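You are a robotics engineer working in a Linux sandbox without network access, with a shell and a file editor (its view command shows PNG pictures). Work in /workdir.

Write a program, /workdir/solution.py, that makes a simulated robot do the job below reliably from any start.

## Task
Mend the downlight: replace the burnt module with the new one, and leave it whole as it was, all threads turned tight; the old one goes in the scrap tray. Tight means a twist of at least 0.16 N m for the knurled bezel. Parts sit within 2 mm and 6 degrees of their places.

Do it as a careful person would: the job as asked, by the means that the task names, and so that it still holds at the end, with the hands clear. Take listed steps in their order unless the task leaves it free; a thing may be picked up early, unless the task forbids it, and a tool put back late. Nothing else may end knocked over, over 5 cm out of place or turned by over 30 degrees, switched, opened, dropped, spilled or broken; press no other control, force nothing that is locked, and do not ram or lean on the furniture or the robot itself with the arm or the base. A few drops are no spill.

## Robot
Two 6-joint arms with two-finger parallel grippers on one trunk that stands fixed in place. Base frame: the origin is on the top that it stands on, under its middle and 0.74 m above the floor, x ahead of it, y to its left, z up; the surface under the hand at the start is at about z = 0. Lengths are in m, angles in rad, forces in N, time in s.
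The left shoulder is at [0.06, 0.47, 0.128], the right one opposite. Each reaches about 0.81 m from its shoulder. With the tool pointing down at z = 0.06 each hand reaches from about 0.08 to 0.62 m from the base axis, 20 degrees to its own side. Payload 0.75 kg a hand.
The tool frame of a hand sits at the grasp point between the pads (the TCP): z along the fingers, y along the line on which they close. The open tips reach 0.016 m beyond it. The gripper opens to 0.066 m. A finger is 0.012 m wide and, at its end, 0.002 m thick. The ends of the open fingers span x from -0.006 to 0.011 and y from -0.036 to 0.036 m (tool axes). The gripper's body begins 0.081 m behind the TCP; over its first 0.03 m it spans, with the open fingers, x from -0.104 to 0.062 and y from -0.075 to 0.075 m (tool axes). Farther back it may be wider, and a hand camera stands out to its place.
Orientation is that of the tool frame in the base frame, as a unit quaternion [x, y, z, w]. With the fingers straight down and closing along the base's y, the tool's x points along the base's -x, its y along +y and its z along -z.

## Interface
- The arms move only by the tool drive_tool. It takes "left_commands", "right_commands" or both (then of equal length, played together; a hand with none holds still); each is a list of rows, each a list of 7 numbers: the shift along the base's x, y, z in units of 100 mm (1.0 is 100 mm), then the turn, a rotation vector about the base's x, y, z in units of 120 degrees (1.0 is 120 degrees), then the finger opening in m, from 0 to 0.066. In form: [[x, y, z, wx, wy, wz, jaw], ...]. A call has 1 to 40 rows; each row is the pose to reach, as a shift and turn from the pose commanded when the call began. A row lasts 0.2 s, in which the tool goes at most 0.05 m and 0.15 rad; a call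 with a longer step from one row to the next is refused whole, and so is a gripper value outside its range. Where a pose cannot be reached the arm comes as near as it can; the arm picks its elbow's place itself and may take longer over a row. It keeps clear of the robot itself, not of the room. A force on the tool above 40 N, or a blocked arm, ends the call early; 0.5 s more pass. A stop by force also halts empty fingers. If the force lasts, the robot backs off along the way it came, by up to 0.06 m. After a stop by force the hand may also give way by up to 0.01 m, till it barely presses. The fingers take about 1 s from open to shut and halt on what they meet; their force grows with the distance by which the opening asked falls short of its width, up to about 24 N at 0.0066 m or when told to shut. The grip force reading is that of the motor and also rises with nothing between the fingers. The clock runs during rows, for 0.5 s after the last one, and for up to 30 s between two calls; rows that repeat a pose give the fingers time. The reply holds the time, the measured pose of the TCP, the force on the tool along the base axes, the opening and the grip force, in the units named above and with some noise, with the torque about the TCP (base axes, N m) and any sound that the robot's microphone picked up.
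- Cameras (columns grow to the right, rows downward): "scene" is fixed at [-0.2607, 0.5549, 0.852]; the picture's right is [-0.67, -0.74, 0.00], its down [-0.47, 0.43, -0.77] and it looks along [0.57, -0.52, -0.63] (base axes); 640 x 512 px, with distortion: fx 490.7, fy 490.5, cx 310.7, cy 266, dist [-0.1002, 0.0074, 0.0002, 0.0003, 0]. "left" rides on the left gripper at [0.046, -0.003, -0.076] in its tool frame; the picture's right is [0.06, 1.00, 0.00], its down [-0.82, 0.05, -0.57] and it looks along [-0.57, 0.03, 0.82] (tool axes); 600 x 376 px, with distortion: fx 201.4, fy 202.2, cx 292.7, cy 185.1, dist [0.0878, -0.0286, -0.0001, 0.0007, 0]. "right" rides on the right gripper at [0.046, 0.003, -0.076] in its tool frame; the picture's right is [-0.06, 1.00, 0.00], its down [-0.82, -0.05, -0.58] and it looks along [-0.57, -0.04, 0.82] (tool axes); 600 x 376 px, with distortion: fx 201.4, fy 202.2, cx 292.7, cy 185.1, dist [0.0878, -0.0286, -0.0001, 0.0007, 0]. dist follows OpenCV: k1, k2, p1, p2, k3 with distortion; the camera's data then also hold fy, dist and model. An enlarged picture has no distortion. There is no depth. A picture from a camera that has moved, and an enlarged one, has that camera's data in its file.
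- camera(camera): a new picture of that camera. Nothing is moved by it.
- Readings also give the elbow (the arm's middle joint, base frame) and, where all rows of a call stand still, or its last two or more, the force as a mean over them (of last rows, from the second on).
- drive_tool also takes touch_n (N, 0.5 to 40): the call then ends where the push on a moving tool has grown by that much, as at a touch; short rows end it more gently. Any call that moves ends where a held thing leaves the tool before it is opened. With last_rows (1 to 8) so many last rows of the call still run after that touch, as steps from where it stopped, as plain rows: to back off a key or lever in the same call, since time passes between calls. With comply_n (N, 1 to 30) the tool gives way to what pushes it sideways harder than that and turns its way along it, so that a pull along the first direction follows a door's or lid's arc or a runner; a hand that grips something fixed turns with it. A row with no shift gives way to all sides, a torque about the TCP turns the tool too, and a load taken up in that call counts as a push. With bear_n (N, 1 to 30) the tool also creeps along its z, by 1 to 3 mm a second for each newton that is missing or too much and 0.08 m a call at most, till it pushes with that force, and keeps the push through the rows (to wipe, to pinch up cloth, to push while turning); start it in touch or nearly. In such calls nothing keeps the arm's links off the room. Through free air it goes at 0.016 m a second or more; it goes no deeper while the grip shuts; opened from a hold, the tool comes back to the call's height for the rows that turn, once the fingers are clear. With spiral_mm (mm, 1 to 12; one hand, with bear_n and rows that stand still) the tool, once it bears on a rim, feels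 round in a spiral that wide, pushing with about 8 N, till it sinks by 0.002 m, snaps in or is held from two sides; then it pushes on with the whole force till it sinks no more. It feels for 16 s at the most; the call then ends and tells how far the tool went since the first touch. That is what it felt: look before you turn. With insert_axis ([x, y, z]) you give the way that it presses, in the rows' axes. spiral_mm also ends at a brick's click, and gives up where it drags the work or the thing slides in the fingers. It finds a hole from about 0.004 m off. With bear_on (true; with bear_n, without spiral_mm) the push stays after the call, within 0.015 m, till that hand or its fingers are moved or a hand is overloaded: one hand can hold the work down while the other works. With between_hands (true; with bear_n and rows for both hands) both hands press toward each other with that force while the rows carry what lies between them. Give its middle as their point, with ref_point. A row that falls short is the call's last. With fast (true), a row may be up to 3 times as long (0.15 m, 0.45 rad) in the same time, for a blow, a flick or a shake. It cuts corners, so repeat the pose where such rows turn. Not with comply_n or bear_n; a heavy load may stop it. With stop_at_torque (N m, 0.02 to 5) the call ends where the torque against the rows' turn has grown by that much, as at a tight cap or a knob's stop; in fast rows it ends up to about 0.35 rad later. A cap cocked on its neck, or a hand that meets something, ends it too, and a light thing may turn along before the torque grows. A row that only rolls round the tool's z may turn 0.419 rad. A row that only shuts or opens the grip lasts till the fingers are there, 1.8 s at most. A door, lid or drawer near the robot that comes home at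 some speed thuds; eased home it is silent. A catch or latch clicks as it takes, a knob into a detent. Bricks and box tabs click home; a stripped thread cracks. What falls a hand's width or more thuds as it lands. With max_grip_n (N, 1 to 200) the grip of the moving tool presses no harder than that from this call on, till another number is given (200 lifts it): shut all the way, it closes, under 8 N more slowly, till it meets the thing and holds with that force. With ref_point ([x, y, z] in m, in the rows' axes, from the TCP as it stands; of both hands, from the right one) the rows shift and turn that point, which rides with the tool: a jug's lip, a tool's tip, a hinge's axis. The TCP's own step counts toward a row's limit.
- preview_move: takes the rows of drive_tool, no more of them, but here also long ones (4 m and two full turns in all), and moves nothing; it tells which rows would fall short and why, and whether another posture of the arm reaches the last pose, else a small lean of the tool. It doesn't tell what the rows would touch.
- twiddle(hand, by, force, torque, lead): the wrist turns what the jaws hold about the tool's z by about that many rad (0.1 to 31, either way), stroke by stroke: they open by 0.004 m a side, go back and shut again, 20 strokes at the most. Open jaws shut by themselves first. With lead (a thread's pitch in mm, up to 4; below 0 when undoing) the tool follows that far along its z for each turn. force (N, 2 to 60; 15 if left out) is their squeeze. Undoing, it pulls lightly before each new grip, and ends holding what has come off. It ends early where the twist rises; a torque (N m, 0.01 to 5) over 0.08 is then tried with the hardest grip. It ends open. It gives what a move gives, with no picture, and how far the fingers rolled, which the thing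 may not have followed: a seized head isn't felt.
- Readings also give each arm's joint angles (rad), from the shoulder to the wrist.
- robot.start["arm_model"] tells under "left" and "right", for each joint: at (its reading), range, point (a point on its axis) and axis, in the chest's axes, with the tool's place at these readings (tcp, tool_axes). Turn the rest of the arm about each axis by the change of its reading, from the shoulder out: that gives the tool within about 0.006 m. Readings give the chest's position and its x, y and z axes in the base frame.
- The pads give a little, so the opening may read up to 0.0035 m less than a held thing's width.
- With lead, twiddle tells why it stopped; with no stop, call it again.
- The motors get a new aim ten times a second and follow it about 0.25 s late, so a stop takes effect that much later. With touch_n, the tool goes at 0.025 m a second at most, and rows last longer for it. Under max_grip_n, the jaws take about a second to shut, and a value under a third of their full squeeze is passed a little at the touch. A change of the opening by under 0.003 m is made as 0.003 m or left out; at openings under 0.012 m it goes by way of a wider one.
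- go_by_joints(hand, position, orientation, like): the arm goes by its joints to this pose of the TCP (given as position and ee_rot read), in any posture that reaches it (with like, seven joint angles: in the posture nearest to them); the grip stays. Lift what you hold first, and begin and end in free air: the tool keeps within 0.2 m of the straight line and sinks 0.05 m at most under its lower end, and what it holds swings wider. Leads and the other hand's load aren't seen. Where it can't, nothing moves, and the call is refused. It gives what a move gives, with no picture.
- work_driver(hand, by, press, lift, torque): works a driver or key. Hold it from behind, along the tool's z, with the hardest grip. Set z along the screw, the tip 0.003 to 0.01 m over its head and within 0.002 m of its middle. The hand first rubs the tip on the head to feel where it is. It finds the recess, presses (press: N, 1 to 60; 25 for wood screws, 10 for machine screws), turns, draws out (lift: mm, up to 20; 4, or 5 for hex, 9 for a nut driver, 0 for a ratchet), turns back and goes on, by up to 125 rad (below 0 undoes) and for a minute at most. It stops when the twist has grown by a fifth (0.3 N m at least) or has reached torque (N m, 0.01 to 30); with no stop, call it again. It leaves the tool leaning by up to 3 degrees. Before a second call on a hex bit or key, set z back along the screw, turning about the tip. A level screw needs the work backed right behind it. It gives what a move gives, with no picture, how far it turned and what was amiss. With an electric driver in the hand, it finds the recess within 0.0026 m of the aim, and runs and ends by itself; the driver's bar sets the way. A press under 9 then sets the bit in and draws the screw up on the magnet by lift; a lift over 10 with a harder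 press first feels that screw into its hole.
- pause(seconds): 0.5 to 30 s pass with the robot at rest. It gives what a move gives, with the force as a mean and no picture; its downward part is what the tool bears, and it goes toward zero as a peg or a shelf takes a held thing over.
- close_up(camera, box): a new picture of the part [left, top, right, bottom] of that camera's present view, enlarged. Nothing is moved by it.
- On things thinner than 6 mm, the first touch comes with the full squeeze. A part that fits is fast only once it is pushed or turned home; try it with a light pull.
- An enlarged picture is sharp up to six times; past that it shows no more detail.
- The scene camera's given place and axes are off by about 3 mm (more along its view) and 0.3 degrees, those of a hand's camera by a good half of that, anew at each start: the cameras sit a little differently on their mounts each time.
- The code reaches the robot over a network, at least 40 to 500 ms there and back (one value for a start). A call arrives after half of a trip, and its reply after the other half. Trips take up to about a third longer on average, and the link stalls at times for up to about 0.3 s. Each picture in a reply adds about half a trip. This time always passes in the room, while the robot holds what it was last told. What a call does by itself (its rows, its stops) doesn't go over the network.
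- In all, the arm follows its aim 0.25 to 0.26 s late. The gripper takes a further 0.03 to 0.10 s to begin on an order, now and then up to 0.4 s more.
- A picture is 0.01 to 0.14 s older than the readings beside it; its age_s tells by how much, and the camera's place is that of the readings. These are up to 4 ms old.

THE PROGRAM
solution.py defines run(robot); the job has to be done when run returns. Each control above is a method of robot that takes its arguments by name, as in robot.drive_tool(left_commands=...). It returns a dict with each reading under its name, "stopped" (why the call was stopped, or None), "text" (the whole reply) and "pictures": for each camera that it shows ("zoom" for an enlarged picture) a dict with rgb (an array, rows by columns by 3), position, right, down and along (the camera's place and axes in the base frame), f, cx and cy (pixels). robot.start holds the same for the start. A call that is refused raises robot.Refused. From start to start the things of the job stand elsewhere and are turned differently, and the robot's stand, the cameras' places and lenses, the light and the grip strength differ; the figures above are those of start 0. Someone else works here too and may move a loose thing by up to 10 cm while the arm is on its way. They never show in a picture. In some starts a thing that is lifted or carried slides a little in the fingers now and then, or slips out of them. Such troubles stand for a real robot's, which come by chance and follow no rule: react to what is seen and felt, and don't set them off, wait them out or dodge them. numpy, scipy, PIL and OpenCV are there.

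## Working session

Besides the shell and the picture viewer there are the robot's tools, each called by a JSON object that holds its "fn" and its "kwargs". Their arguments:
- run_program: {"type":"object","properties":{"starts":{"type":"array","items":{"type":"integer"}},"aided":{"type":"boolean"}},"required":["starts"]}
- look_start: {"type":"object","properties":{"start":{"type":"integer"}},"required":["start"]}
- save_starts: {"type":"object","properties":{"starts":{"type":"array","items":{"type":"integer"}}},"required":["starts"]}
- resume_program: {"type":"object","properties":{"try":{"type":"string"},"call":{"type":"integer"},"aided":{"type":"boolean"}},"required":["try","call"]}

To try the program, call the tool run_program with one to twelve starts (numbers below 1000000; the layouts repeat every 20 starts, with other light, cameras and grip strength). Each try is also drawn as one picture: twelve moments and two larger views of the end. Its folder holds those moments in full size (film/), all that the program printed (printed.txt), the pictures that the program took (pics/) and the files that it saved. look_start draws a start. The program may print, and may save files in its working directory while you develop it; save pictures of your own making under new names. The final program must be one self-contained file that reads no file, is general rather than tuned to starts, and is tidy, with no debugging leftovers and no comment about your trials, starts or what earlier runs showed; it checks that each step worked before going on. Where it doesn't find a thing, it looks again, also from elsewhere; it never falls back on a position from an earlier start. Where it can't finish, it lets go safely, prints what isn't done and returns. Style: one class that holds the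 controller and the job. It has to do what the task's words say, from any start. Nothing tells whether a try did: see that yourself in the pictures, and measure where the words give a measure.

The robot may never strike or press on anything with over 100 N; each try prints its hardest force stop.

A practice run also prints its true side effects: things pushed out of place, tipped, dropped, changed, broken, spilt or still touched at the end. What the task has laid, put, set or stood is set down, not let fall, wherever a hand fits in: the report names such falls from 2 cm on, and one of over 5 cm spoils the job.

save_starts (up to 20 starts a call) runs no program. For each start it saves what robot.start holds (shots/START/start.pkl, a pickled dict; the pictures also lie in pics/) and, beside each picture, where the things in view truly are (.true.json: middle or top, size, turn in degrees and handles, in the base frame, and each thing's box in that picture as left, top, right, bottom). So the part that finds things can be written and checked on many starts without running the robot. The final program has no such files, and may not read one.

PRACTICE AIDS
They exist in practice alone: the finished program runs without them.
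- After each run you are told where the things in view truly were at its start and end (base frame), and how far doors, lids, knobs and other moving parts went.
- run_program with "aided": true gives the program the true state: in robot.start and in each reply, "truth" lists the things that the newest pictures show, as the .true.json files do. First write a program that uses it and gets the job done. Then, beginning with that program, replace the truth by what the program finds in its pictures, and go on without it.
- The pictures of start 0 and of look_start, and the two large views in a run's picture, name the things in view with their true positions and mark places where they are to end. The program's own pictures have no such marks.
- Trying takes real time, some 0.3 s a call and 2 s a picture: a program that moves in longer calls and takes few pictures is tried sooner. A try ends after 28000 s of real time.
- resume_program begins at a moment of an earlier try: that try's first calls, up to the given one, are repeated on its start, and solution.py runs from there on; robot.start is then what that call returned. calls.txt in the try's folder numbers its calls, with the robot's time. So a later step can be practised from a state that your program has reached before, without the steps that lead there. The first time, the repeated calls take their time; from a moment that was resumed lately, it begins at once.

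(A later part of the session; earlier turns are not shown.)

View /workdir/runs/060_start308/film.png

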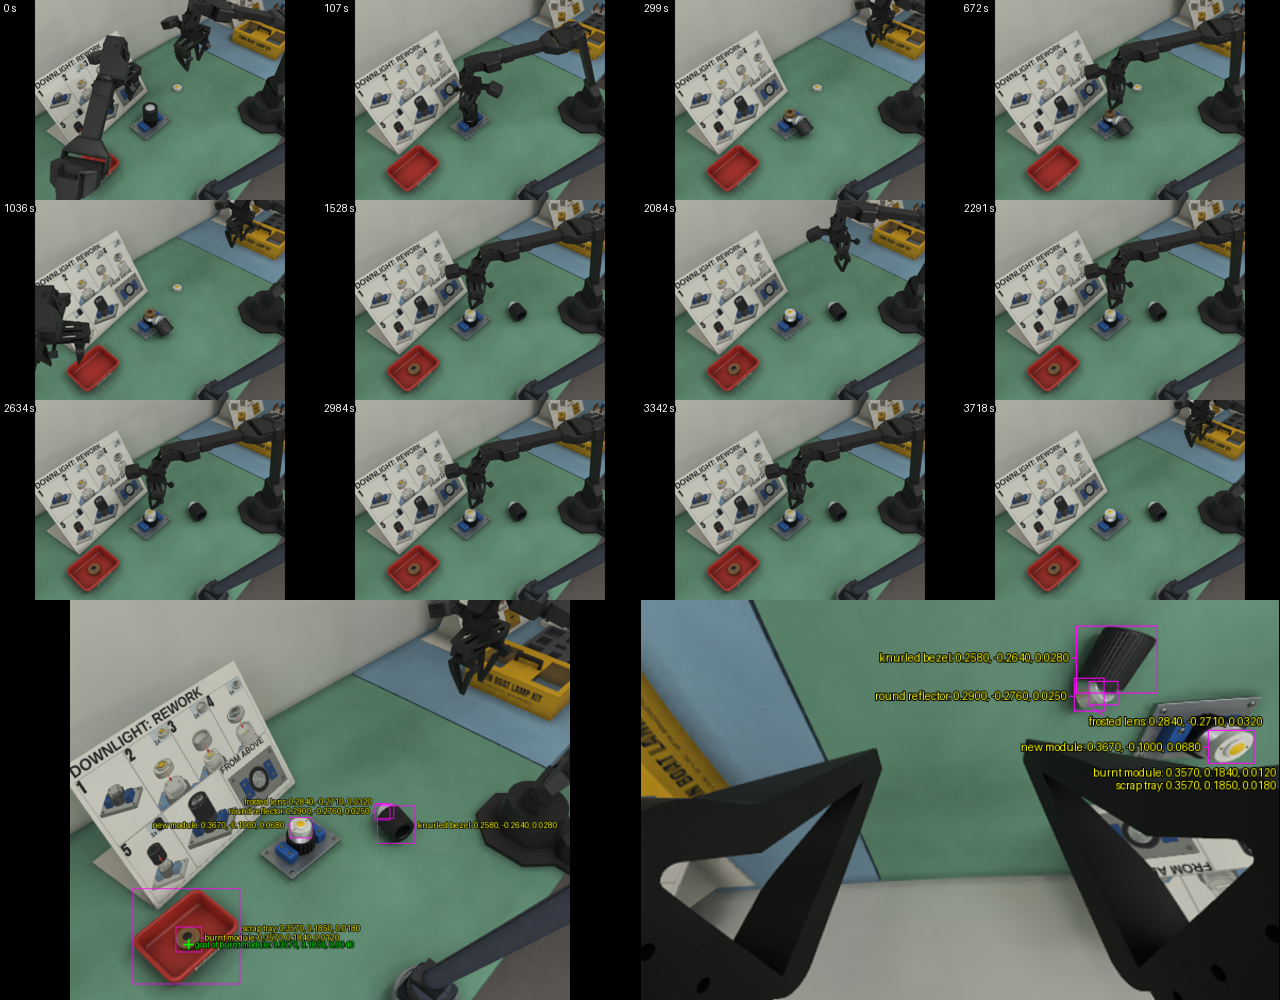

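```bash
cd /workdir; sed -n 60,560p solution.py
```

```text
def place(pose, points):
    return np.asarray(points, float) @ pose[:3, :3].T + pose[:3, 3]


def shifted(pose, by):
    return frame(by) @ pose


def unit(v):
    return v / (norm(v, axis=-1, keepdims=True) + 1e-12)


def wrap(angle, period=2 * np.pi):
    return (angle + period / 2) % period - period / 2


def yaw_of(pose):
    return np.arctan2(pose[1, 0], pose[0, 0])


def heading_of(tool):
    """The way a hand faces: at right angles to the line on which it closes."""
    return np.arctan2(-tool[0, 1], tool[1, 1])


def tilt_of(pose):
    return np.arccos(np.clip(pose[2, 2], -1, 1))


def swing(a, b):
    """The shortest turn that takes direction a to direction b."""
    axis = np.cross(a, b)
    return unit(axis) * np.arctan2(norm(axis), a @ b)


def tool_pose(point, heading, lean=0.0):
    """Fingers down with their pads at a point, their tips leaning forward."""
    return frame(point, UP * heading) @ DOWN @ frame(turn=(0, -lean, 0)) @ frame(-PADS)


def lean_of(up):
    """How far a tool leans forward, given the direction in its frame that points up."""
    return np.arctan2(-up[0], -up[2])


def apart(a, b):
    """The level distance between points."""
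    return norm((a - b)[..., :2], axis=-1)


def likeness(a, b):
    """One for equal poses; it fades over a few centimetres or half a radian."""
    return np.exp(-np.square(twist_of(inv(a) @ b) / np.repeat([0.03, 0.6], 3)).sum())


def ramp(x, low, high):
    return np.clip((x - low) / (high - low), 0, 1)


# ---------------------------------------------------------------- kinematics

def forward(arm, q):
    """Tool pose and Jacobian at the joint angles q."""
    pose, axes, points = np.eye(4), [], []
    for axis, point, angle in zip(arm.axes, arm.points, q - arm.zero):
        axes.append(pose[:3, :3] @ axis)
        points.append(place(pose, point))
        link = frame(turn=axis * angle)
        link[:3, 3] = point - link[:3, :3] @ point
        pose = pose @ link
    pose = pose @ arm.tool
    axes = np.array(axes)
    return pose, np.vstack([np.cross(axes, pose[:3, 3] - points).T, axes.T])


def inverse(arm, goal, q, offsets=0.0):
    """Readings near q of joints with some offsets, for a tool pose or as close to it as the arm gets."""
    q = np.clip(q, LOWEST, HIGHEST)
    for _ in range(25):
        pose, jac = forward(arm, q + offsets)
        error = np.r_[goal[:3, 3] - pose[:3, 3], turn_of(goal @ inv(pose))]
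        if np.abs(error).max() < 1e-5:
            break
        downhill = jac.T @ error
        jac *= np.where(downhill < 0, q > LOWEST, q < HIGHEST)
        step = np.linalg.solve(jac.T @ jac + (1e-5 + 0.02 * error @ error) * np.eye(6), jac.T @ error)
        q = np.clip(q + step * min(1, 0.4 / (np.abs(step).max() + 1e-9)), LOWEST, HIGHEST)
    return q


def is_easy(q):
    """Whether joint angles keep clear of their limits, with the wrist well bent."""
    within = (LOWEST + 0.1 < q).all() and (q < HIGHEST - 0.1).all()
    return within and q[4] > 0.4 and abs(q[3]) < 1.9 and abs(q[5]) < ROLL_LIMIT


def short_steps(arm, start, end):
    """The step between two sets of joint angles, cut into pieces that fit into a row."""
    step = twist_of(inv(forward(arm, start)[0]) @ forward(arm, end)[0])
    turn_limit = 0.41 if np.array_equal(start[:5], end[:5]) else 0.14
    stops = np.linspace(start, end, int(max(norm(step[:3]) / 0.046, norm(step[3:]) / turn_limit)) + 2)
    return [end] if len(stops) == 2 else [q for a, b in zip(stops, stops[1:]) for q in short_steps(arm, a, b)]


def joint_offsets(arm, q, errors):
    return errors[:6] + errors[6:12] * forward(arm, q)[1][2]


def true_tool(arm, q, errors):
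    """Where the tool really is when the joints read q."""
    return shifted(forward(arm, q + joint_offsets(arm, q, errors))[0], errors[18:])


def true_camera(arm, q, errors):
    return true_tool(arm, q, errors) @ frame(errors[12:15], errors[15:18]) @ arm.mount


# ---------------------------------------------------------------- pictures

BENCH = np.array([92.0, 134.0, 108.0])  # pictures are balanced so that the bench has this colour


def camera_pose(picture):
    return pose_of(picture["position"], [picture["right"], picture["down"], picture["along"]])


def project(lens, points):
    """Pixels of points given in the camera's frame."""
    depth = np.maximum(points[..., 2], 1e-3)
    x, y = points[..., 0] / depth, points[..., 1] / depth
    if lens.get("dist") is not None:
        r2 = np.minimum(x * x + y * y, 2.5)
        bend = 1 + lens["dist"][0] * r2 + lens["dist"][1] * r2 * r2
        x, y = x * bend, y * bend
    return np.stack([lens["f"] * x + lens["cx"], lens.get("fy", lens["f"]) * y + lens["cy"]], -1)


def make_view(picture, pose):
    """A colour-balanced picture with a soft mask for each colour that matters."""
    image = cv2.GaussianBlur(np.asarray(picture["rgb"], np.float32), (0, 0), 0.7)
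    r, g, b = cv2.split(image)
    bench = (g > 1.2 * r) & (g > 1.1 * b) & (g > 50)
    if bench.mean() > 0.01:
        image *= (BENCH / np.median(image[bench], axis=0)).astype(np.float32)
    r, g, b = cv2.split(image)
    light = (r + g + b) / 3
    scale = light + 15
    green = ramp((g - np.maximum(r, b)) / scale, 0.06, 0.14) * ramp(light, 35, 50)
    blue = ramp((b - np.maximum(r, g)) / scale, 0.15, 0.35) * ramp(b, 40, 60)
    yellow = ramp((np.minimum(r, g) - b) / scale, 0.42, 0.6)
    red = ramp((r - g) / scale, 0.4, 0.7)
    brown = ramp((r - b) / scale, 0.18, 0.3) * (1 - yellow) * (1 - red)
    grey = (1 - green) * (1 - blue) * (1 - yellow) * (1 - red) * (1 - brown)
    masks = dict(green=green, blue=blue, yellow=yellow, red=red, brown=brown, any=np.ones_like(light),
                 dim=ramp(light, 85, 65) * (1 - blue) * (1 - brown) * (1 - red),
                 dark=grey * ramp(light, 75, 55), pale=grey * ramp(light, 55, 75))
    return SimpleNamespace(lens=picture, pose=pose, image=image, light=light, masks=masks)


def shrunk(view, factor):
    """A view with fewer pixels."""
    lens = view.lens
    return make_view(dict(rgb=cv2.resize(view.image, None, fx=factor, fy=factor, interpolation=cv2.INTER_AREA),
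                          f=lens["f"] * factor, fy=lens.get("fy", lens["f"]) * factor, dist=lens.get("dist"),
                          cx=(lens["cx"] + 0.5) * factor - 0.5, cy=(lens["cy"] + 0.5) * factor - 0.5), view.pose)


def mask(view, colours):
    if colours not in view.masks:
        view.masks[colours] = np.minimum(1, sum(view.masks[name] for name in colours.split()))
    return view.masks[colours]


def sample(image, pixels):
    flat = pixels.reshape(len(pixels), -1, 2).astype(np.float32)
    values = cv2.remap(image, flat[..., 0], flat[..., 1], cv2.INTER_LINEAR, borderMode=cv2.BORDER_CONSTANT)
    return values.reshape(pixels.shape[:-1] + image.shape[2:])


# ---------------------------------------------------------------- outlines
# An edge is its points with their directions along it and outward. An outline is a list of
# (edge, colours inside, colours outside) in a thing's own frame, as seen from an eye in that frame.

SHADES = {"lighter": 1, "darker": -1}


def rim(radius, z, count=90, x=0):
    """A level circle."""
    angle = np.arange(count) * 2 * np.pi / count
    out = np.c_[np.cos(angle), np.sin(angle), 0 * angle]
    return out * radius + (x, 0, z), out[:, [1, 0, 2]] * (-1, 1, 0), out


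def ring(radius, z, count=16):
    return rim(radius, z, count)[0]


def only(edge, keep):
    return tuple(part[keep] for part in edge)


def join(edges):
    return tuple(np.concatenate(part) for part in zip(*edges))


def mark(eye, edge, way, steep=0.2):
    """A rim on a face that looks up (way 1) or down (way -1), where it is seen steeply enough."""
    return only(edge, way * unit(eye - edge[0])[:, 2] > steep)


def crease(eye, radius, z, way):
    """The near side of the rim of such a face."""
    edge = mark(eye, rim(radius, z), way, 0.1)
    return only(edge, (unit((eye - edge[0]) * LEVEL) * edge[2]).sum(1) > 0.15)


def turned(eye, *corners):
    """The silhouette of a round body whose convex profile has these corners (radius, z), from its foot up."""
    corners, edges = np.array(corners), []
    faces = np.vstack([(0, -1), unit(np.diff(corners, axis=0))[:, ::-1] * (1, -1), (0, 1)])
    for corner, below, above in zip(corners, faces, faces[1:]):
        points, along, out = rim(*corner)
        normals = np.array([out * face[0] + UP * face[1] for face in (below, above)])
        shown = (normals * (eye - points)).sum(2) > 0
        edges.append(only((points, along, normals.sum(0)), shown[0] != shown[1]))
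    (radius, low), (_, high) = corners[corners[:, 0] == corners[:, 0].max()]
    if norm(eye[:2]) > radius:
        for way in -1, 1:
            angle = np.arctan2(eye[1], eye[0]) + way * np.arccos(radius / norm(eye[:2]))
            out = np.array([np.cos(angle), np.sin(angle), 0])
            edges.append(stretch(out * radius + UP * low, out * radius + UP * high, out, 0.0014))
    return join(edges)


def stretch(start, end, out, step=0.002):
    points = np.linspace(start, end, int(norm(end - start) / step) + 1)[1:-1]
    return points, np.tile(unit(end - start), (len(points), 1)), np.tile(out, (len(points), 1))


def block(eye, low, high, rounding):
    """The silhouette of a box with rounded edges."""
    corners, edges = np.array([np.add(low, rounding), np.subtract(high, rounding)]), []
    for axis in range(3):
        a, b = (axis + 1) % 3, (axis + 2) % 3
        for i, j in np.ndindex(2, 2):
            ends, out = corners.copy(), np.zeros(3)
            ends[:, a], ends[:, b], out[a], out[b] = corners[i, a], corners[j, b], 2 * i - 1, 2 * j - 1
            faces = out * (eye - ends[0]) > rounding
            if faces[a] != faces[b]:
                across = unit(np.cross(ends[1] - ends[0], eye - ends[0]))
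                across *= np.sign(across @ out)
                edges.append(stretch(*(ends + rounding * across), across))
    return join(edges)


def past_cylinder(edge, eye, radius, low, high):
    """What an upright cylinder leaves in sight of an edge."""
    points, ray = edge[0], eye - edge[0] + 1e-12
    span = np.sort(np.c_[low - points[:, 2], high - points[:, 2]] / ray[:, 2:], 1).clip(0, 1)
    nearest = -(points[:, :2] * ray[:, :2]).sum(1) / (ray[:, :2] ** 2).sum(1)
    nearest = np.clip(nearest, span[:, 0], span[:, 1])
    return only(edge, (span[:, 1] <= span[:, 0]) | (apart(points + nearest[:, None] * ray, 0) > radius))


def past_box(edge, eye, low, high):
    """What a box leaves in sight of an edge."""
    a, b = ((corner - edge[0]) / (eye - edge[0] + 1e-12) for corner in (low, high))
    return only(edge, np.maximum(np.minimum(a, b).max(1), 0) >= np.minimum(np.maximum(a, b).min(1), 1))


def lamp_outline(eye):
    """The jig's plate and its two blue blocks, with the closed lamp between them."""
    blocks = [np.array([(-0.0221, y, 0.0063), (0.0221, y + 0.0232, BLOCK_HEIGHT)]) for y in (0.027, -0.0502)]
    corners = np.array([(1, 1, 1), (-1, 1, 1), (-1, -1, 1), (1, -1, 1)]) * (0.045, 0.07, 0.0085)
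    plate = join([stretch(a, b, unit((a + b) * LEVEL)) for a, b in zip(corners, np.roll(corners, 1, 0))])
    for low, high in blocks:
        plate = past_box(plate, eye, low - 0.002, high + 0.002)
    jaws = join([block(eye, low, high, 0.00225) for low, high in blocks])
    bezel = turned(eye, (0.0287, 0.0485), (0.0287, 0.0987), (0.0273, 0.1))
    return [(past_cylinder(plate, eye, 0.031, 0, 0.105), "pale", "green"),
            (past_cylinder(only(jaws, jaws[0][:, 2] > 0.0115), eye, 0.031, 0, 0.105), "blue", "pale green"),
            (only(bezel, bezel[0][:, 2] > 0.049), "dim", "lighter")]


def bezel_outline(eye):
    return [(turned(eye, (0.0287, 0), (0.0287, 0.0502), (0.0273, 0.0515)), "dim", "lighter"),
            (mark(eye, rim(0.019, 0.0515), 1), "any", "any"),
            (mark(eye, rim(0.0257, 0), -1), "any", "any")]


def grooves(eye, z):
    """The outermost dark ring on the lens."""
    return [(mark(eye, rim(0.01636, z), 1, 0.5), "any", "lighter"),
            (mark(eye, rim(0.01486, z), 1, 0.5), "any", "darker")]


def lens_outline(eye):
    disc = turned(eye, (0.0225, 0.005), (0.0225, 0.01175), (0.0213, 0.013))
    boss = turned(eye, (0.0165, 0), (0.0183, 0.002), (0.0183, 0.005))
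    creases = [crease(eye, 0.0225, 0.01175, 1), crease(eye, 0.0225, 0.005, -1),
               crease(eye, 0.0165, 0, -1), past_cylinder(boss, eye, 0.0225, 0.0049, 0.013)]
    return [(past_cylinder(disc, eye, 0.0175, 0, 0.005), "pale", "green dark blue red"), (join(creases), "any", "any"),
            *grooves(eye, 0.013)]


def reflector_foot(eye):
    return join([crease(eye, 0.0225, 0, -1), mark(eye, rim(0.0134, 0), -1)])


def reflector_outline(eye):
    """It mirrors whatever is round it, so its edges have no colours of their own."""
    mouth = [crease(eye, 0.0225, 0.018, 1), mark(eye, rim(0.0196, 0.018), 1), mark(eye, rim(0.0124, 0.0028), 1, 0.85)]
    return [(join([turned(eye, (0.0225, 0), (0.0225, 0.018)), reflector_foot(eye), *mouth]), "any", "any")]


def pair_outline(eye):
    """The lens on the reflector."""
    body = turned(eye, (0.0225, 0), (0.0225, 0.02475), (0.0213, 0.026))
    upper = body[0][:, 2] > 0.018
    return [(only(body, upper), "pale", "green dark blue red"),
            (join([only(body, ~upper), crease(eye, 0.0225, 0.02475, 1), reflector_foot(eye)]), "any", "any"),
            (crease(eye, 0.0225, 0.018, 1), "any", "darker"), *grooves(eye, 0.026)]


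def module_outline(eye, body, surround, emitter):
    disc = past_cylinder(turned(eye, (0.0205, 0), (0.0205, 0.011)), eye, 0.0115, 0.011, 0.015)
    dome = past_cylinder(turned(eye, (0.012, 0.011), (0.012, 0.0129), (0.01, 0.015)), eye, 0.0205, 0, 0.0111)
    creases = [crease(eye, 0.0205, 0.011, 1), crease(eye, 0.0205, 0, -1), only(dome, dome[0][:, 2] > 0.012)]
    return [(disc, body, surround), (join(creases), "any", "any"), (mark(eye, rim(0.0085, 0.015), 1), emitter, body)]


def burnt_outline(eye):
    return module_outline(eye, "brown", "green blue yellow red dark pale", "dark pale")


def new_outline(eye):
    dots = mark(eye, join([rim(0.00184, 0.0111, 16, x) for x in (-0.016, 0.016)]), 1)
    return module_outline(eye, "pale", "green dark blue red", "yellow") + [(dots, "yellow brown", "pale")]


# ---------------------------------------------------------------- the things of the job
# Each has its own frame, with the origin at the middle of its foot.

def patch(xs, ys, z):
    """A grid of points, mirrored into all four quarters."""
    return np.array([(a * x, b * y, z) for x in xs for y in ys for a in (-1, 1) for b in (-1, 1)])


def border(x, y, z):
    return np.vstack([patch([x], np.linspace(0.1, 0.9, 3) * y, z), patch(np.linspace(0.1, 0.9, 3) * x, [y], z)])


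# Swatches are the colours that a thing shows at points of its frame; sure is how well they have to fit.
LAMP = SimpleNamespace(name="lamp", sure=0.17, swatches=[
    [("blue", patch([0.005, 0.017], [0.034, 0.044], BLOCK_HEIGHT))],
    [("dim", ring(0.024, 0.1))], [("pale", ring(0.008, 0.097))],
    [("pale dark blue", border(0.038, 0.063, 0.008))], [("green", border(0.058, 0.083, 0))]])
TRAY = SimpleNamespace(name="scrap tray", sure=0.17, swatches=[
    [("red", border(0.055, 0.07, 0.034)), ("green", border(0.065, 0.08, 0.034))],
    [("not green", border(0.055, 0.07, 0.034))], [("not green", border(0.044, 0.059, 0))],
    [("not red", border(0.07, 0.085, 0.034))]])

# hold and waist: heights of the finger pads on a part that stands upright and on one that doesn't;
# entry and seat: heights of its foot as it meets the lamp and at home.
Part = namedtuple("Part", "name radius height hold waist entry seat colours outline")
BURNT = Part("burnt module", 0.0205, 0.015, 0.009, 0.0055, 0.068, 0.06, "brown", burnt_outline)
NEW = Part("new module", 0.0205, 0.015, 0.009, 0.0055, 0.068, 0.06, "pale yellow", new_outline)
REFLECTOR = Part("reflector", 0.0225, 0.018, 0.009, 0.009, 0.0755, 0.071, "pale dark", reflector_outline)
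LENS = Part("lens", 0.0225, 0.013, 0.011, 0.009, 0.089, 0.084, "pale", lens_outline)
PAIR = Part("reflector with its lens", 0.0225, 0.026, 0.009, 0.011, 0.0755, 0.071, "pale dark", pair_outline)
BEZEL = Part("bezel", 0.0287, 0.0515, 0.027, 0.026, 0.097, 0.053, "dim", bezel_outline)
PARTS = BURNT, NEW, REFLECTOR, LENS, PAIR, BEZEL
MENDED = NEW, REFLECTOR, LENS, BEZEL


def pieces(part, pose=np.eye(4)):
    """The single parts that make up a part, with their poses."""
    return {REFLECTOR: pose, LENS: pose @ frame(UP * (LENS.seat - REFLECTOR.seat))} if part is PAIR else {part: pose}


def sits(pose, home):
    """Whether a round part is at home, however it is turned about its axis."""
    off = inv(home) @ pose
    return norm(off[:2, 3]) < 0.0016 and abs(off[2, 3]) < 0.0013 and tilt_of(off) < 0.05


def size_of(part):
    """The radius of the ball that holds a part."""
    return np.hypot(part.radius, part.height / 2)


def middle_of(part, pose):
    return place(pose, UP * part.height / 2)


def rise_of(part, pose):
    """Half the height that a part takes up in a pose."""
    return part.radius * np.sin(tilt_of(pose)) + part.height / 2 * abs(pose[2, 2])


def base_of(part, pose):
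    """The point on which a part stands in a pose."""
    return middle_of(part, pose) - UP * rise_of(part, pose)


def stood(part, pose, point):
    return shifted(pose, point - base_of(part, pose))


def rested(part, pose):
    """The nearest pose in which a part stands on the bench on an end, or lies there on its side."""
    axis = pose[:3, 2]
    turn = swing(axis, unit(axis * (UP if abs(axis[2]) > 0.7 else LEVEL)))
    return stood(part, frame(turn=turn) @ pose, middle_of(part, pose) * LEVEL)


def flipped(part, pose):
    return pose @ frame(UP * 2 * part.waist, (np.pi, 0, 0))


def ways_to_lie(part, point, tilts):
    """Poses of a part at a point, tilted by some angles in degrees, to all sides."""
    return [stood(part, frame(turn=UP * yaw) @ frame(turn=(0, tilt, 0)), point) for tilt in np.radians(tilts)
            for yaw in np.linspace(0, 2 * np.pi, max(1, round(24 * np.sin(tilt))), endpoint=False)]


def at_rest(pose):
    """Whether a round part stands on an end or lies on its side."""
    return abs(np.sin(2 * tilt_of(pose))) < 0.25


# ---------------------------------------------------------------- searching

def grid(xs, ys, step):
    return np.array([(x, y, 0) for x in np.arange(*xs, step) for y in np.arange(*ys, step)])


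def shows(view, colours, points):
    """How far points have some colours; outside the picture they have none."""
    if colours.startswith("not "):
        return 1 - shows(view, colours[4:], points)
    return sample(mask(view, colours), project(view.lens, place(inv(view.pose), points)))


def coverage(view, spots, *swatches):
    """For each spot, the share of the points round it at which all swatches (colours, points) hold together."""
    return np.concatenate([
        np.prod([shows(view, colours, some[:, None] + points) for colours, points in swatches], 0).mean(1)
        for some in np.array_split(spots, len(spots) // 30000 + 1)])


def halo(view, radius, count=16):
    """A circle that faces the camera."""
    return ring(radius, 0, count) @ view.pose[:3, :3].T


def search(view, thing):
    """The pose on the bench at which a thing's swatches fit a picture best, if they fit well."""
    best, pose, spots = thing.sure, None, grid((0.0, 0.7), (-0.6, 0.6), 0.004)
    for yaw in np.arange(18) * np.pi / 18:
        turn, left, score = frame(turn=UP * yaw), spots, np.ones(len(spots))
        for swatch in thing.swatches:
            if len(left):
                score = score * coverage(view, left, *((colours, place(turn, points)) for colours, points in swatch))
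                left, score = left[score > 0.05], score[score > 0.05]
        if len(left) and score.max() > best:
            top = (score > 0.9 * score.max()) & (apart(left, left[score.argmax()]) < 0.03)
            best, pose = score.max(), shifted(turn, left[top].mean(0))
    return pose


def leads(view, part, posts, near):
    """Places on the bench that show a blot of a part's colours apart from known posts, the likeliest first."""
    known = np.zeros_like(view.light)
    for x, y, top, radius in posts:
        corners = place(inv(view.pose), np.vstack([ring(radius + 0.004, z) for z in (0, top)]) + (x, y, 0))
        if corners[:, 2].min() > 0.02:
            cv2.fillConvexPoly(known, cv2.convexHull(project(view.lens, corners).astype(np.int32)), 1)
    view.masks.update(known=known, wanted=mask(view, part.colours) * (1 - known))
    spots, size = grid((-0.05, 0.65), (-0.65, 0.65), 0.005) + UP * part.hold, size_of(part)
    score = coverage(view, spots, ("wanted", np.vstack([halo(view, share * part.radius, 8) for share in (0.3, 0.8)])))
    spots, score = np.vstack([spots[score > 0.1], UP]), np.r_[score[score > 0.1], 0]
    surround = halo(view, 1.2 * size + 0.005)
    score *= coverage(view, spots, ("green red known", surround), ("green red known", -surround)) ** 2
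    score *= (score > 0.04) * np.exp(-apart(spots, near) / 0.3)
    while score.max() > 0:
        close = apart(spots, spots[score.argmax()])
        yield spots[(close < size) & (score > 0.8 * score.max())].mean(0) * LEVEL
        score[close < 2 * size] = 0


# ---------------------------------------------------------------- fitting

def drawn(view, seen, edge):
    """Those points of an edge that lie in the picture, their pixels and outward directions there."""
    points, along, out = edge
    pixels, ahead, beside = project(view.lens, place(seen, [points, points + 1e-4 * along, points + 1e-4 * out]))
    normals = unit(ahead - pixels)[:, ::-1] * (1, -1)
    normals *= np.sign((normals * (beside - pixels)).sum(1))[:, None]
```

```bash
cd /workdir; sed -n 560,1060p solution.py
```

```text
    normals *= np.sign((normals * (beside - pixels)).sum(1))[:, None]
    return only((points, pixels, normals), ((pixels > 4) & (pixels < np.array(view.light.shape[::-1]) - 5)).all(1))


def belongs(view, inside, outside, inner, outer):
    """How well two sets of pixels show an edge's inside and outside; each is a function that picks from an image."""
    if outside in SHADES:
        return inner(mask(view, inside)) * ramp(SHADES[outside] * (outer(view.light) - inner(view.light)), 0, 8)
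    return inner(mask(view, inside)) * outer(mask(view, outside))


def evidence(view, inside, outside, direction, border):
    """Where a picture shows edges of some colours whose outside lies in one of sixteen directions."""
    key = inside, outside, direction, border
    if key not in view.masks:
        angles = direction * np.pi / 8 + np.arange(4) * np.pi / 2
        inner, left, outer, right = (
            partial(cv2.warpAffine, M=np.c_[np.eye(2), 2.5 * np.array([np.cos(angle), np.sin(angle)])],
                    dsize=view.light.shape[::-1], borderMode=cv2.BORDER_REPLICATE) for angle in angles)
        across, along = (norm(a(view.image) - b(view.image), axis=2) for a, b in ((inner, outer), (left, right)))
        shown = (0.3 + 0.7 * belongs(view, inside, outside, inner, outer)) * ramp(across - 1.5 * along, 3, 20)
        view.masks[key] = np.pad(shown, border)
    return view.masks[key]


def slide(view, pose, outline, reach):
    """Shift a pose level, by up to reach pixels, to where its outline fits best; also gives how well it does."""
    seen, votes, count = inv(view.pose) @ pose, np.zeros((2 * reach + 1,) * 2, np.float32), 10
    for edge, inside, outside in outline(inv(seen)[:3, 3]):
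        _, pixels, normals = only(drawn(view, seen, edge), slice(None, None, 2))
        directions = np.round(np.arctan2(normals[:, 1], normals[:, 0]) * 8 / np.pi).astype(int) % 16
        for (x, y), direction in zip(pixels.round().astype(int), directions):
            votes += evidence(view, inside, outside, direction, reach)[y:y + len(votes), x:x + len(votes)]
        count += len(pixels)
    row, column = np.unravel_index(cv2.GaussianBlur(votes, (0, 0), 1).argmax(), votes.shape)
    seen[:2, 3] += (np.array([column, row]) - reach) * seen[2, 3] / view.lens["f"]
    seen[:3, 3] *= np.clip((pose - view.pose)[2, 3] / (view.pose[2, :3] @ seen[:3, 3]), 0.8, 1.25)
    return view.pose @ seen, votes.max() / count


def match_edges(view, seen, outline, reach):
    """Look along each outline point's normal for the colour change that belongs there."""
    found = [(np.zeros((0, 3)), np.zeros((0, 2)), np.zeros((0, 2)), np.zeros(0))]
    steps = np.arange(-reach - 2, reach + 3.0)
    for edge, inside, outside in outline(inv(seen)[:3, 3]):
        points, pixels, normals = drawn(view, seen, edge)
        if not len(points):
            continue
        lines = pixels[:, None] + steps[:, None] * normals[:, None]
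        colour = sample(view.image, lines)
        change = norm(colour[:, 2:] - colour[:, :-2], axis=2)
        before, here, after = change[:, :-2], change[:, 1:-1], change[:, 2:]
        inner, outer = partial(sample, pixels=lines[:, :-4]), partial(sample, pixels=lines[:, 4:])
        fits = belongs(view, inside, outside, inner, outer)
        weight = np.maximum(fits, 0.25) * ramp(here, 5, 16) * (here >= before) * (here >= after)
        best = np.arange(len(points)), (weight * np.sqrt(here) * np.exp(-0.5 * (steps[2:-2] / reach) ** 2)).argmax(1)
        fine = 0.5 * (before - after)[best] / np.minimum((before + after - 2 * here)[best], -1e-6)
        offset = best[1] - reach + np.clip(fine, -0.5, 0.5)
        found.append((points, pixels + offset[:, None] * normals, normals, weight[best]))
    return join(found)


def fit(view, pose, outline, spread=(0.01,) * 3 + (0.1,) * 3, reaches=(12, 6, 3, 3)):
    """The pose that lays an outline on the picture's edges; spread is how well the guess is known."""
    guess, x, prior = inv(view.pose) @ pose, np.zeros(6), np.array(spread) ** -2.0

    def misfit(x):
        return ((project(view.lens, place(guess @ frame(x[:3], x[3:]), points)) - pixels) * normals).sum(1)

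    for reach in reaches:
        points, pixels, normals, weight = match_edges(view, guess @ frame(x[:3], x[3:]), outline, reach)
        miss = misfit(x)
        jac = np.stack([(misfit(x + 1e-6 * e) - miss) / 1e-6 for e in np.eye(6)], 1)
        for scale in np.geomspace(reach / 2, max(0.5, reach / 8), 4):
            trust = weight / (1 + (miss / scale) ** 2) ** 2 / max(1, scale) ** 2
            certainty = jac.T @ (trust[:, None] * jac) + np.diag(prior)
            step = -np.linalg.solve(certainty, jac.T @ (trust * miss) + prior * x)
            x, miss = x + step, miss + jac @ step
    good = ((np.abs(miss) < 1.2) * ramp(weight, 0, 0.5)).sum()
    return SimpleNamespace(pose=view.pose @ guess @ frame(x[:3], x[3:]), spread=inv(certainty),
                           share=good / max(120, len(miss)), score=good - 0.4 * len(miss))


def fit_part(view, pose, part):
    """Fit a part's outline; the new module is also turned to its two dots."""
    found = fit(view, pose, part.outline, reaches=(5, 4, 3, 3))
    if part is NEW:
        dots = shows(view, "yellow brown", place(found.pose, ring(0.016, 0.011, 120)))
        dots = sum(np.roll(dots[:60] + dots[60:], k) * (4 - abs(k)) for k in range(-3, 4))
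        turn = frame(turn=UP * wrap(dots.argmax() * np.pi / 60, np.pi))
        found = fit(view, found.pose @ turn, part.outline, reaches=(4, 3))
    found.part = part
    return found


def fit_lamp(view, rough):
    """The pose of the lamp on the bench, if it is made out near a rough one."""
    guess = slide(view, rough, lamp_outline, 60)[0]
    found = fit(view, guess, lamp_outline, (0.02, 0.02, 0.02, 0.03, 0.03, 0.15), (20, 12, 6, 3))
    foot, ray = found.pose[:3, 3], (found.pose - view.pose)[:3, 3]
    return frame(foot - ray * foot[2] / ray[2], UP * yaw_of(found.pose)) if found.share > 0.45 else None


def best_of(fits, share=0.5):
    """The best of some fits, if it is good enough to be believed."""
    best = max(fits, key=lambda found: found.score, default=None)
    return best if best and best.share > share else None


def measure(view, part, guesses, reach):
    """Fits of a part's outline, from coarse to fine, to a place within reach of some guessed poses."""
    scale = view.lens["f"] / norm((guesses[0] - view.pose)[:3, 3])
    factor = min(1, 1400 / scale)
    small = shrunk(view, factor)
    slid = [slide(small, pose, part.outline, int(reach * scale * factor)) for pose in guesses]
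    slid.sort(key=itemgetter(1), reverse=True)
    rough = [fit(small, pose, part.outline, (0.005,) * 3 + (0.1,) * 3, (5, 4, 3)) for pose, _ in slid[:12]]
    return [fit_part(view, found.pose, part) for found in sorted(rough, key=lambda found: -found.score)[:4]]


def is_brown(view, found):
    points = ring(0.85 * found.part.radius, 0.4 * found.part.height, 32)
    return shows(view, "brown", place(found.pose, points)).mean() > 0.3


def recognise(view, candidates, reach, vagueness):
    """Which of some (part, point) is in a picture, and how it lies; the part would stand within reach of the point.

    Vagueness is by how much the camera's place may be off, as a share of its distance."""
    fits = []
    for tilts in [0, 180], [90], [15, 30, 45, 60, 75, 105, 120, 135, 150, 165]:
        for part, point in reversed(candidates):
            more, best = measure(view, part, ways_to_lie(part, point, tilts), reach), best_of(fits)
            more += [fit_part(view, flipped(part, found.pose), part) for found in more if found.share > 0.4]
            if best and best.part is PAIR and part in pieces(PAIR):
                more.append(fit_part(view, pieces(PAIR, best.pose)[part], part))
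            for found in more:
                off = base_of(part, found.pose) - point
                astray = max(abs(off[2]), apart(off, 0) - 1.5 * reach) - vagueness * norm(point - view.pose[:3, 3])
                found.score += 15 * at_rest(found.pose) - 1000 * abs(off[2]) - 4000 * max(0, astray)
            fits += [found for found in more if found.score > FAINT and is_brown(view, found) == (part is BURNT)]
        if any(found.score > 100 and found.share > 0.75 for found in fits):
            break
    return best_of(fits)


# ---------------------------------------------------------------- room

def hull(jaw):
    """Points on the outside of a gripper, in its tool frame."""
    fingers = [patch([0.008 + 0.1 * back], [jaw / 2 + 0.003 + 0.2 * back], 0.016 - back)
               for back in np.arange(0, 0.08, 0.015)]
    body = patch(np.linspace(0.012, 0.083, 4), [0.015, 0.045, 0.075], -0.081) - (0.021, 0, 0)
    bracket = [(x, y, z) for x, z in ((-0.112, -0.092), (-0.125, -0.118)) for y in (-0.03, 0, 0.03)]
    return np.vstack([*fingers, body, bracket])


def post_of(part, pose):
    """A post (x, y, top, radius) that takes up the room of a part."""
    return *(middle_of(part, pose) + UP * rise_of(part, pose)), part.radius + 0.01 * np.sin(tilt_of(pose))


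def lift(points, posts, margin, slope):
    """How far some points would have to rise to be over the bench and over posts with sloping sides."""
    gaps = np.maximum(0, apart(points[:, None, :2], posts[:, :2]) - posts[:, 3] - margin)
    return (np.maximum(0, (posts[:, 2] - slope * gaps).max(1)) - points[:, 2]).max()


def laying(part, axis):
    """How best to put down a part whose axis in the tool's frame is given.

    Gives a cost, which grows with the quarter turns still needed to right it, and the direction to point up."""
    options = []
    for quarters in 0, 1, -1, 2:
        up = place(frame(turn=(0, quarters * np.pi / 2, 0)), axis)
        if LEANS[0] < lean_of(up) < LEANS[1]:
            options.append(((lean_of(up) - LEAN) ** 2 + 3 * abs(quarters) * (part is not BURNT), up))
    return min(options, key=itemgetter(0))


class Mender:
    """Drives both arms and does the job. A step that goes wrong raises RuntimeError."""

    def __init__(self, robot):
        self.robot = robot
        self.state = dict(robot.start)
        self.lenses = dict(robot.start["pictures"])
        self.arms = {side: self.make_arm(side) for side in ("left", "right")}
        self.worker = None  # the arm that works at the lamp
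        self.jig = self.tray = None
        self.places = {}  # the pose of each single part whose place is known
        self.lost_at = np.array([0.3, 0, 0])  # where a missing part is looked for first
        self.tried = []  # tool poses of the grasps tried since the last one that held
        self.bare = []  # places where a hand has looked for a part in vain since then
        self.lenient = False  # whether a whole search has been in vain since then
        self.calibrated, self.screwed, self.tight = False, True, False

    # ------------------------------------------------------------ readings

    def make_arm(self, side):
        model = self.state["arm_model"][side]
        chest = pose_of(self.state["chest position"], self.state["chest axes"])
        signs = MIRROR if side == "left" else np.ones(6)
        arm = SimpleNamespace(
            side=side, signs=signs, zero=np.array(model["at"])[JOINTS] * signs,
            points=place(chest, np.array(model["point"])[JOINTS]),
            axes=unit(np.array(model["axis"])[JOINTS] @ chest[:3, :3].T) * signs[:, None],
            tool=chest @ pose_of(model["tcp"], model["tool_axes"]),
            slack=np.zeros(6), jaw=OPEN, part=None, held=None)
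        self.uncalibrate(arm)
        arm.shoulder, arm.q = arm.points[1], arm.zero.copy()
        arm.mount = inv(arm.tool) @ camera_pose(self.lenses[side])
        arm.aim = inverse(arm, tool_pose(place(arm.tool, PADS) + 0.008 * UP, heading_of(arm.tool)), arm.q)
        return arm

    def uncalibrate(self, arm):
        arm.errors, arm.doubt = np.zeros(len(ARM_ERRORS)), np.diag(ARM_ERRORS ** 2)

    def ask(self, control, **arguments):
        try:
            reply = getattr(self.robot, control)(**arguments)
        except self.robot.Refused as refusal:
            raise RuntimeError(f"the robot refused: {refusal}") from refusal
        self.state.update(reply)
        for side, arm in self.arms.items():
            if side + "_position" in reply:
                pose = frame(reply[side + "_position"], Rotation.from_quat(reply[side + "_ee_rot"]).as_rotvec())
                arm.q = inverse(arm, pose, np.array(reply[side + "_joint angles"])[JOINTS] * arm.signs)
        return reply

    def hand(self, arm):
        return true_tool(arm, arm.q, arm.errors)

    def tip(self, arm):
        """The point of the tool that is steered: the held part's foot, or else the pads."""
        return arm.held[:3, 3] if arm.part else PADS

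    def other(self, arm):
        return self.arms["left" if arm.side == "right" else "right"]

    def push(self, arm):
        """The upward force on a hand."""
        return self.state[arm.side + "_contact_force"][2]

    def twist(self, arm):
        """The torque with which a hand screws in."""
        return self.state[arm.side + "_ft_torque"][2]

    def width(self, arm):
        return self.state[arm.side + "_grip_width"]

    def holds(self, arm, part):
        return abs(self.width(arm) - 2 * part.radius + 0.0015) < 0.004

    def holder(self):
        return next((arm for arm in self.arms.values() if arm.part), None)

    def bearing(self, arm, point):
        return np.arctan2(point[1] - arm.shoulder[1], point[0] - arm.shoulder[0])

    def joints_for(self, arm, pose, near=None):
        """The joint readings at which the tool truly has this pose."""
        q = near
        if near is None:
            bearing = self.bearing(arm, pose[:3, 3])
            q = np.array([bearing, 0.1, 1.7, 0, 1.3, wrap(bearing - heading_of(pose))])
        for _ in range(2):
            q = inverse(arm, shifted(pose, -arm.errors[18:]), q, joint_offsets(arm, q, arm.errors))
        return q

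    def reaches(self, arm, *poses):
        return all(is_easy(self.joints_for(arm, pose)) for pose in poses)

    # ------------------------------------------------------------ where things are

    def forget(self, *parts):
        for part in parts:
            for piece in pieces(part):
                self.places.pop(piece, None)

    def missing(self, doubted=()):
        """The parts that are neither in a hand nor at a known place that is not in doubt."""
        known = {*self.places, *(piece for arm in self.arms.values() for piece in pieces(arm.part))} - set(doubted)
        return [part for part in PARTS if known.isdisjoint(pieces(part))]

    def pile(self, point):
        """The parts that lie at a place, from the bottom up."""
        return [part for part in PARTS
                if part in self.places and apart(middle_of(part, self.places[part]), point) < 0.026]

    def stack(self):
        return self.pile(self.jig[:3, 3])

    def uppermost(self, part):
        """What is to be taken first at a part's place, and its pose. A lens that sits in the reflector stays there."""
        part = LENS if part is PAIR else part
        *lower, top = self.pile(middle_of(part, self.places[part]))
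        if top is LENS and REFLECTOR in lower and sits(self.places[LENS], pieces(PAIR, self.places[REFLECTOR])[LENS]):
            return PAIR, self.places[REFLECTOR]
        return top, self.places[top]

    def at_lamp(self, point):
        return apart(point, self.jig[:3, 3]) < 0.026

    def back(self):
        """The x beyond which unknown things stand on the bench, such as the leaflet with its drawings of the parts."""
        return self.jig[0, 3] + 0.07

    def levels(self, part, point):
        """The heights at which a part may stand at a place: on the lamp, on the bench or on a block of the jig."""
        if self.at_lamp(point):
            return np.arange(part.seat, part.entry, 0.013)
        return [0, BLOCK_HEIGHT] if apart(point, self.jig[:3, 3]) < 0.075 else [0]

    def pin_turn(self, pose):
        """The least turn that brings a module's holes in line with the pins."""
        return wrap(yaw_of(self.jig) + np.pi / 2 - yaw_of(pose), np.pi)

    def seated(self, part):
        pose = self.places.get(part, np.eye(4))
        height = np.clip(pose[2, 3], TIGHT_HEIGHT, part.seat) if part is BEZEL else part.seat
        return sits(pose, shifted(self.jig, UP * height)) and (part is not NEW or abs(self.pin_turn(pose)) < 0.08)

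    def in_order(self):
        """Whether all that is on the lamp may stay there."""
        return all(part is proper and self.seated(part) for part, proper in zip(self.stack(), MENDED))

    def is_due(self, part):
        return self.in_order() and MENDED[len(self.stack())] in pieces(part)

    def scrapped(self):
        if self.tray is None or BURNT not in self.places:
            return False
        return (np.abs(place(inv(self.tray), middle_of(BURNT, self.places[BURNT]))) < (0.045, 0.06, 0.03)).all()

    def obstacles(self, but=None, lamp=NEW.entry):
        """Posts (x, y, top, radius) that stand for the jig, the lamp up to some height, the tray and the parts."""
        shapes = [(self.jig, [UP * lamp], 0.026), (self.jig, patch([0.011], [0.039], BLOCK_HEIGHT), 0.015),
                  (self.jig, patch([0.02], [0.015, 0.045], 0.009), 0.028)]
        if self.tray is not None:
            shapes += [(self.tray, border(0.053, 0.068, 0.035), 0.012), (self.tray, [UP * TRAY_FLOOR], 0.04)]
        posts = [(*point, radius) for pose, points, radius in shapes for point in place(pose, points)]
        return np.array(posts + [post_of(part, pose) for part, pose in self.places.items() if part not in pieces(but)])

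    # ------------------------------------------------------------ moving

    def drive(self, arm, aims, **options):
        """Play joint aims as rows, keeping track of the aim and of each joint's slack; tells if a stop ended it."""
        aims = [aim for a, b in zip([arm.aim, *aims], aims) for aim in short_steps(arm, a, b)]
        for first in range(0, len(aims), 40):
            path, before = np.array([arm.aim, *aims[first:first + 40]]), arm.q
            start, *poses = (forward(arm, aim)[0] for aim in path)
            rows = [[*(pose - start)[:3, 3] * 10, *turn_of(pose @ inv(start)) / np.radians(120), arm.jaw]
                    for pose in poses]
            reply = self.ask("drive_tool", **{arm.side + "_commands": np.array(rows).tolist()}, **options)
            moved = arm.q - before
            if reply["stopped"]:
                path = np.concatenate([np.linspace(a, b, 20) for a, b in zip(path, path[1:])])
                path = path[:norm(path - (arm.aim + moved), axis=1).argmin() + 1]
            if len(rows) == 1:
                slack = np.clip(arm.slack + path[-1] - arm.aim - moved, -PLAY, PLAY)
                arm.slack = np.where(np.abs(moved) > 0.003, np.sign(moved) * PLAY, slack)
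            else:
                for step in np.diff(path, axis=0):
                    arm.slack = np.clip(arm.slack + step, -PLAY, PLAY)
            arm.aim = path[-1]
            lag = twist_of(inv(forward(arm, arm.q)[0]) @ forward(arm, arm.aim)[0])
            if (reply["stopped"] and not options) or norm(lag[:3]) > 0.06 or norm(lag[3:]) > 0.25:
                raise RuntimeError(reply["stopped"] or f"the {arm.side} arm does not get where it is sent")
            if reply["stopped"]:
                return True
        return False

    def halt(self, arm):
        """Aim an arm at the place where it is, since a stop may have left its aim elsewhere."""
        arm.aim, arm.slack = arm.q - SAG, np.zeros(6)
        pose = forward(arm, arm.aim)[0]
        with suppress(RuntimeError):
            self.ask("go_by_joints", hand=arm.side, position=pose[:3, 3].tolist(),
                     orientation=Rotation.from_matrix(pose[:3, :3]).as_quat().tolist(),
                     like=np.insert(arm.aim * arm.signs, 2, 0).tolist())

    def follow(self, arm, path):
        """Lead the joints along a path, with each aim ahead of its joint by the joint's play."""
        aims, slack, last = [], arm.slack, arm.q
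        for q in path:
            slack, last = np.clip(slack + 4 * (q - last), -PLAY, PLAY), q
            aims.append(arm.aim + q - arm.q + slack - arm.slack)
        self.drive(arm, aims)

    def travel(self, arm, goal, raised=None):
        """Go straight to a tool pose, unless that stretches the wrist out; raised lifts each pose of the way."""
        start, end = self.hand(arm), self.joints_for(arm, goal)
        end[5] = np.clip(wrap(end[5]), -ROLL_LIMIT - 0.2, ROLL_LIMIT + 0.2)
        shift, tilt = (goal - start)[:3, 3], swing(start[:3, 2], goal[:3, 2])
        swept = max(norm(tilt), abs(end[0] - arm.q[0])) + abs(end[5] - arm.q[5])
        count = int(max(norm(shift) / (0.02 if arm.part else 0.03), swept / 0.11)) + 1
        path, q = [], arm.q
        for share in np.arange(1, count + 1) / count:
            pose = frame(turn=tilt * share) @ start
            pose[:3, 3] = start[:3, 3] + shift * share
            q = self.joints_for(arm, pose, q)
            path.append(np.r_[q[:5], arm.q[5] + (end[5] - arm.q[5]) * share])
        if min(q[4] for q in path) < 0.25 < end[4]:
            path = np.linspace(arm.q, end, count + 1)[1:]
        if raised:
            path = [self.joints_for(arm, raised(true_tool(arm, q, arm.errors)), q) for q in path]
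        self.follow(arm, path)

    def hop(self, arm, goal, spare=0.0):
        """Go to a tool pose, rising over whatever stands in the way, with some height to spare."""
        start, posts, points = self.hand(arm), self.obstacles(lamp=BEZEL.seat + BEZEL.height), hull(OPEN)
        if arm.part:
            rims = [ring(arm.part.radius, z) for z in (0, arm.part.height)]
            posts, points = self.obstacles(), np.vstack([hull(2 * arm.part.radius), place(arm.held, np.vstack(rims))])

        def raised(pose):
            slopes = [end[2, 3] - apart(pose[:3, 3], end[:3, 3]) - pose[2, 3] for end in (start, goal)]
            outside = place(pose, points)
            needed = max(lift(outside, posts, 0.015, 1) + 0.015, (0.02 if arm.part else 0.06) - outside[:, 2].min())
            return shifted(pose, UP * max(spare + needed, *slopes))

        if apart(start[:3, 3], goal[:3, 3]) > 0.015 or start[:3, 2] @ goal[:3, 2] < 0.95:
            if raised(start)[2, 3] > start[2, 3] + 0.003:
                self.travel(arm, raised(start))
            self.travel(arm, goal, raised)
            if raised(goal)[2, 3] < goal[2, 3] + 0.003:
                return
        self.travel(arm, goal)

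    def rise(self, arm, by):
        self.travel(arm, shifted(self.hand(arm), UP * by))

    def rest(self, arm):
        """Take a hand out of the way, to its own side."""
        goal = tool_pose((0.27, arm.shoulder[1], 0.26), 0)
        if apart(self.hand(arm)[:3, 3], goal[:3, 3]) > 0.05:
            if self.hand(arm)[2, 3] < 0.14:
                self.rise(arm, 0.15 - self.hand(arm)[2, 3])
            self.travel(arm, goal)

    def nudge(self, arm, shift, turn):
        """Shift the tip by a little while turning the tool, allowing for the play in the joints."""
        pose, jac = forward(arm, arm.q)
        effect = jac[:3] - np.cross(pose[:3, :3] @ self.tip(arm), jac[3:].T).T
        aim, aim_jac = forward(arm, arm.aim)
        free = -0.8 * (PLAY + arm.slack), 0.8 * (PLAY - arm.slack)
        order = np.r_[0, 0, 0, turn]
        for gain in [1] + [0.8] * 7:
            turns = np.linalg.solve(aim_jac, order)
            order[:3] += gain * (shift - effect @ (turns - np.clip(turns, *free)))
        order[:3] *= min(1, 0.04 / (norm(order[:3]) + 1e-9))
        self.drive(arm, [inverse(arm, frame(aim[:3, 3] + order[:3], turn) @ frame(turn=turn_of(aim)), arm.aim)])

    def miss(self, arm, goal):
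        """The shift of the tip, and the turn if it is worth making, that take the tool to a pose."""
        hand = self.hand(arm)
        turn = turn_of(goal @ inv(hand))
        return place(goal, self.tip(arm)) - place(hand, self.tip(arm)), turn * (norm(turn) > 0.01)

    def settle(self, arm, goal, within):
        """Nudge the tool until its tip is where it would be at a pose."""
        for _ in range(12):
            shift, turn = self.miss(arm, goal)
            level = abs(shift[2]) < 0.0015
            if level and norm(shift[:2]) < within and norm(turn) < 0.02:
                return
            self.nudge(arm, shift * (0.8, 0.8, 0 if level else 0.6), 0.5 * turn)
        if norm(self.miss(arm, goal)[0]) > 0.004:
            raise RuntimeError("the hand does not get to its place")

    def creep(self, arm, goal, pace=0.004):
        """Go up or down to a tool pose until there or until something is met; tells how far short it is."""
        shift, turn = self.miss(arm, goal)
        way, free, stalls = np.sign(shift[2]), None, 0
        for _ in range(40):
            left = way * shift[2]
            if left < 0.001 or stalls > 3:
                break
            step, steer = min(pace, left), stalls < 2
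            self.nudge(arm, np.r_[shift[:2] * steer, way * step], 0.6 * turn * steer)
            shift, turn = self.miss(arm, goal)
            stalls = stalls + 1 if left - way * shift[2] < 0.6 * step else 0
            against = -way * self.push(arm)
            if free is not None and against - free > (4 if stalls else 10):
                break
            if free is None or not stalls:
                free = against
        return way * shift[2]

    def roll(self, arm, angle, pace=0.4, **options):
        """Turn the last joint alone; a positive angle screws a thread in."""
        count = int(abs(angle) / pace) + 1
        return self.drive(arm, [arm.aim + np.eye(6)[5] * angle * k / count for k in range(1, count + 1)], **options)

    def grip(self, arm, opening):
        arm.jaw = opening
        self.drive(arm, [arm.aim])

    # ------------------------------------------------------------ looking
```

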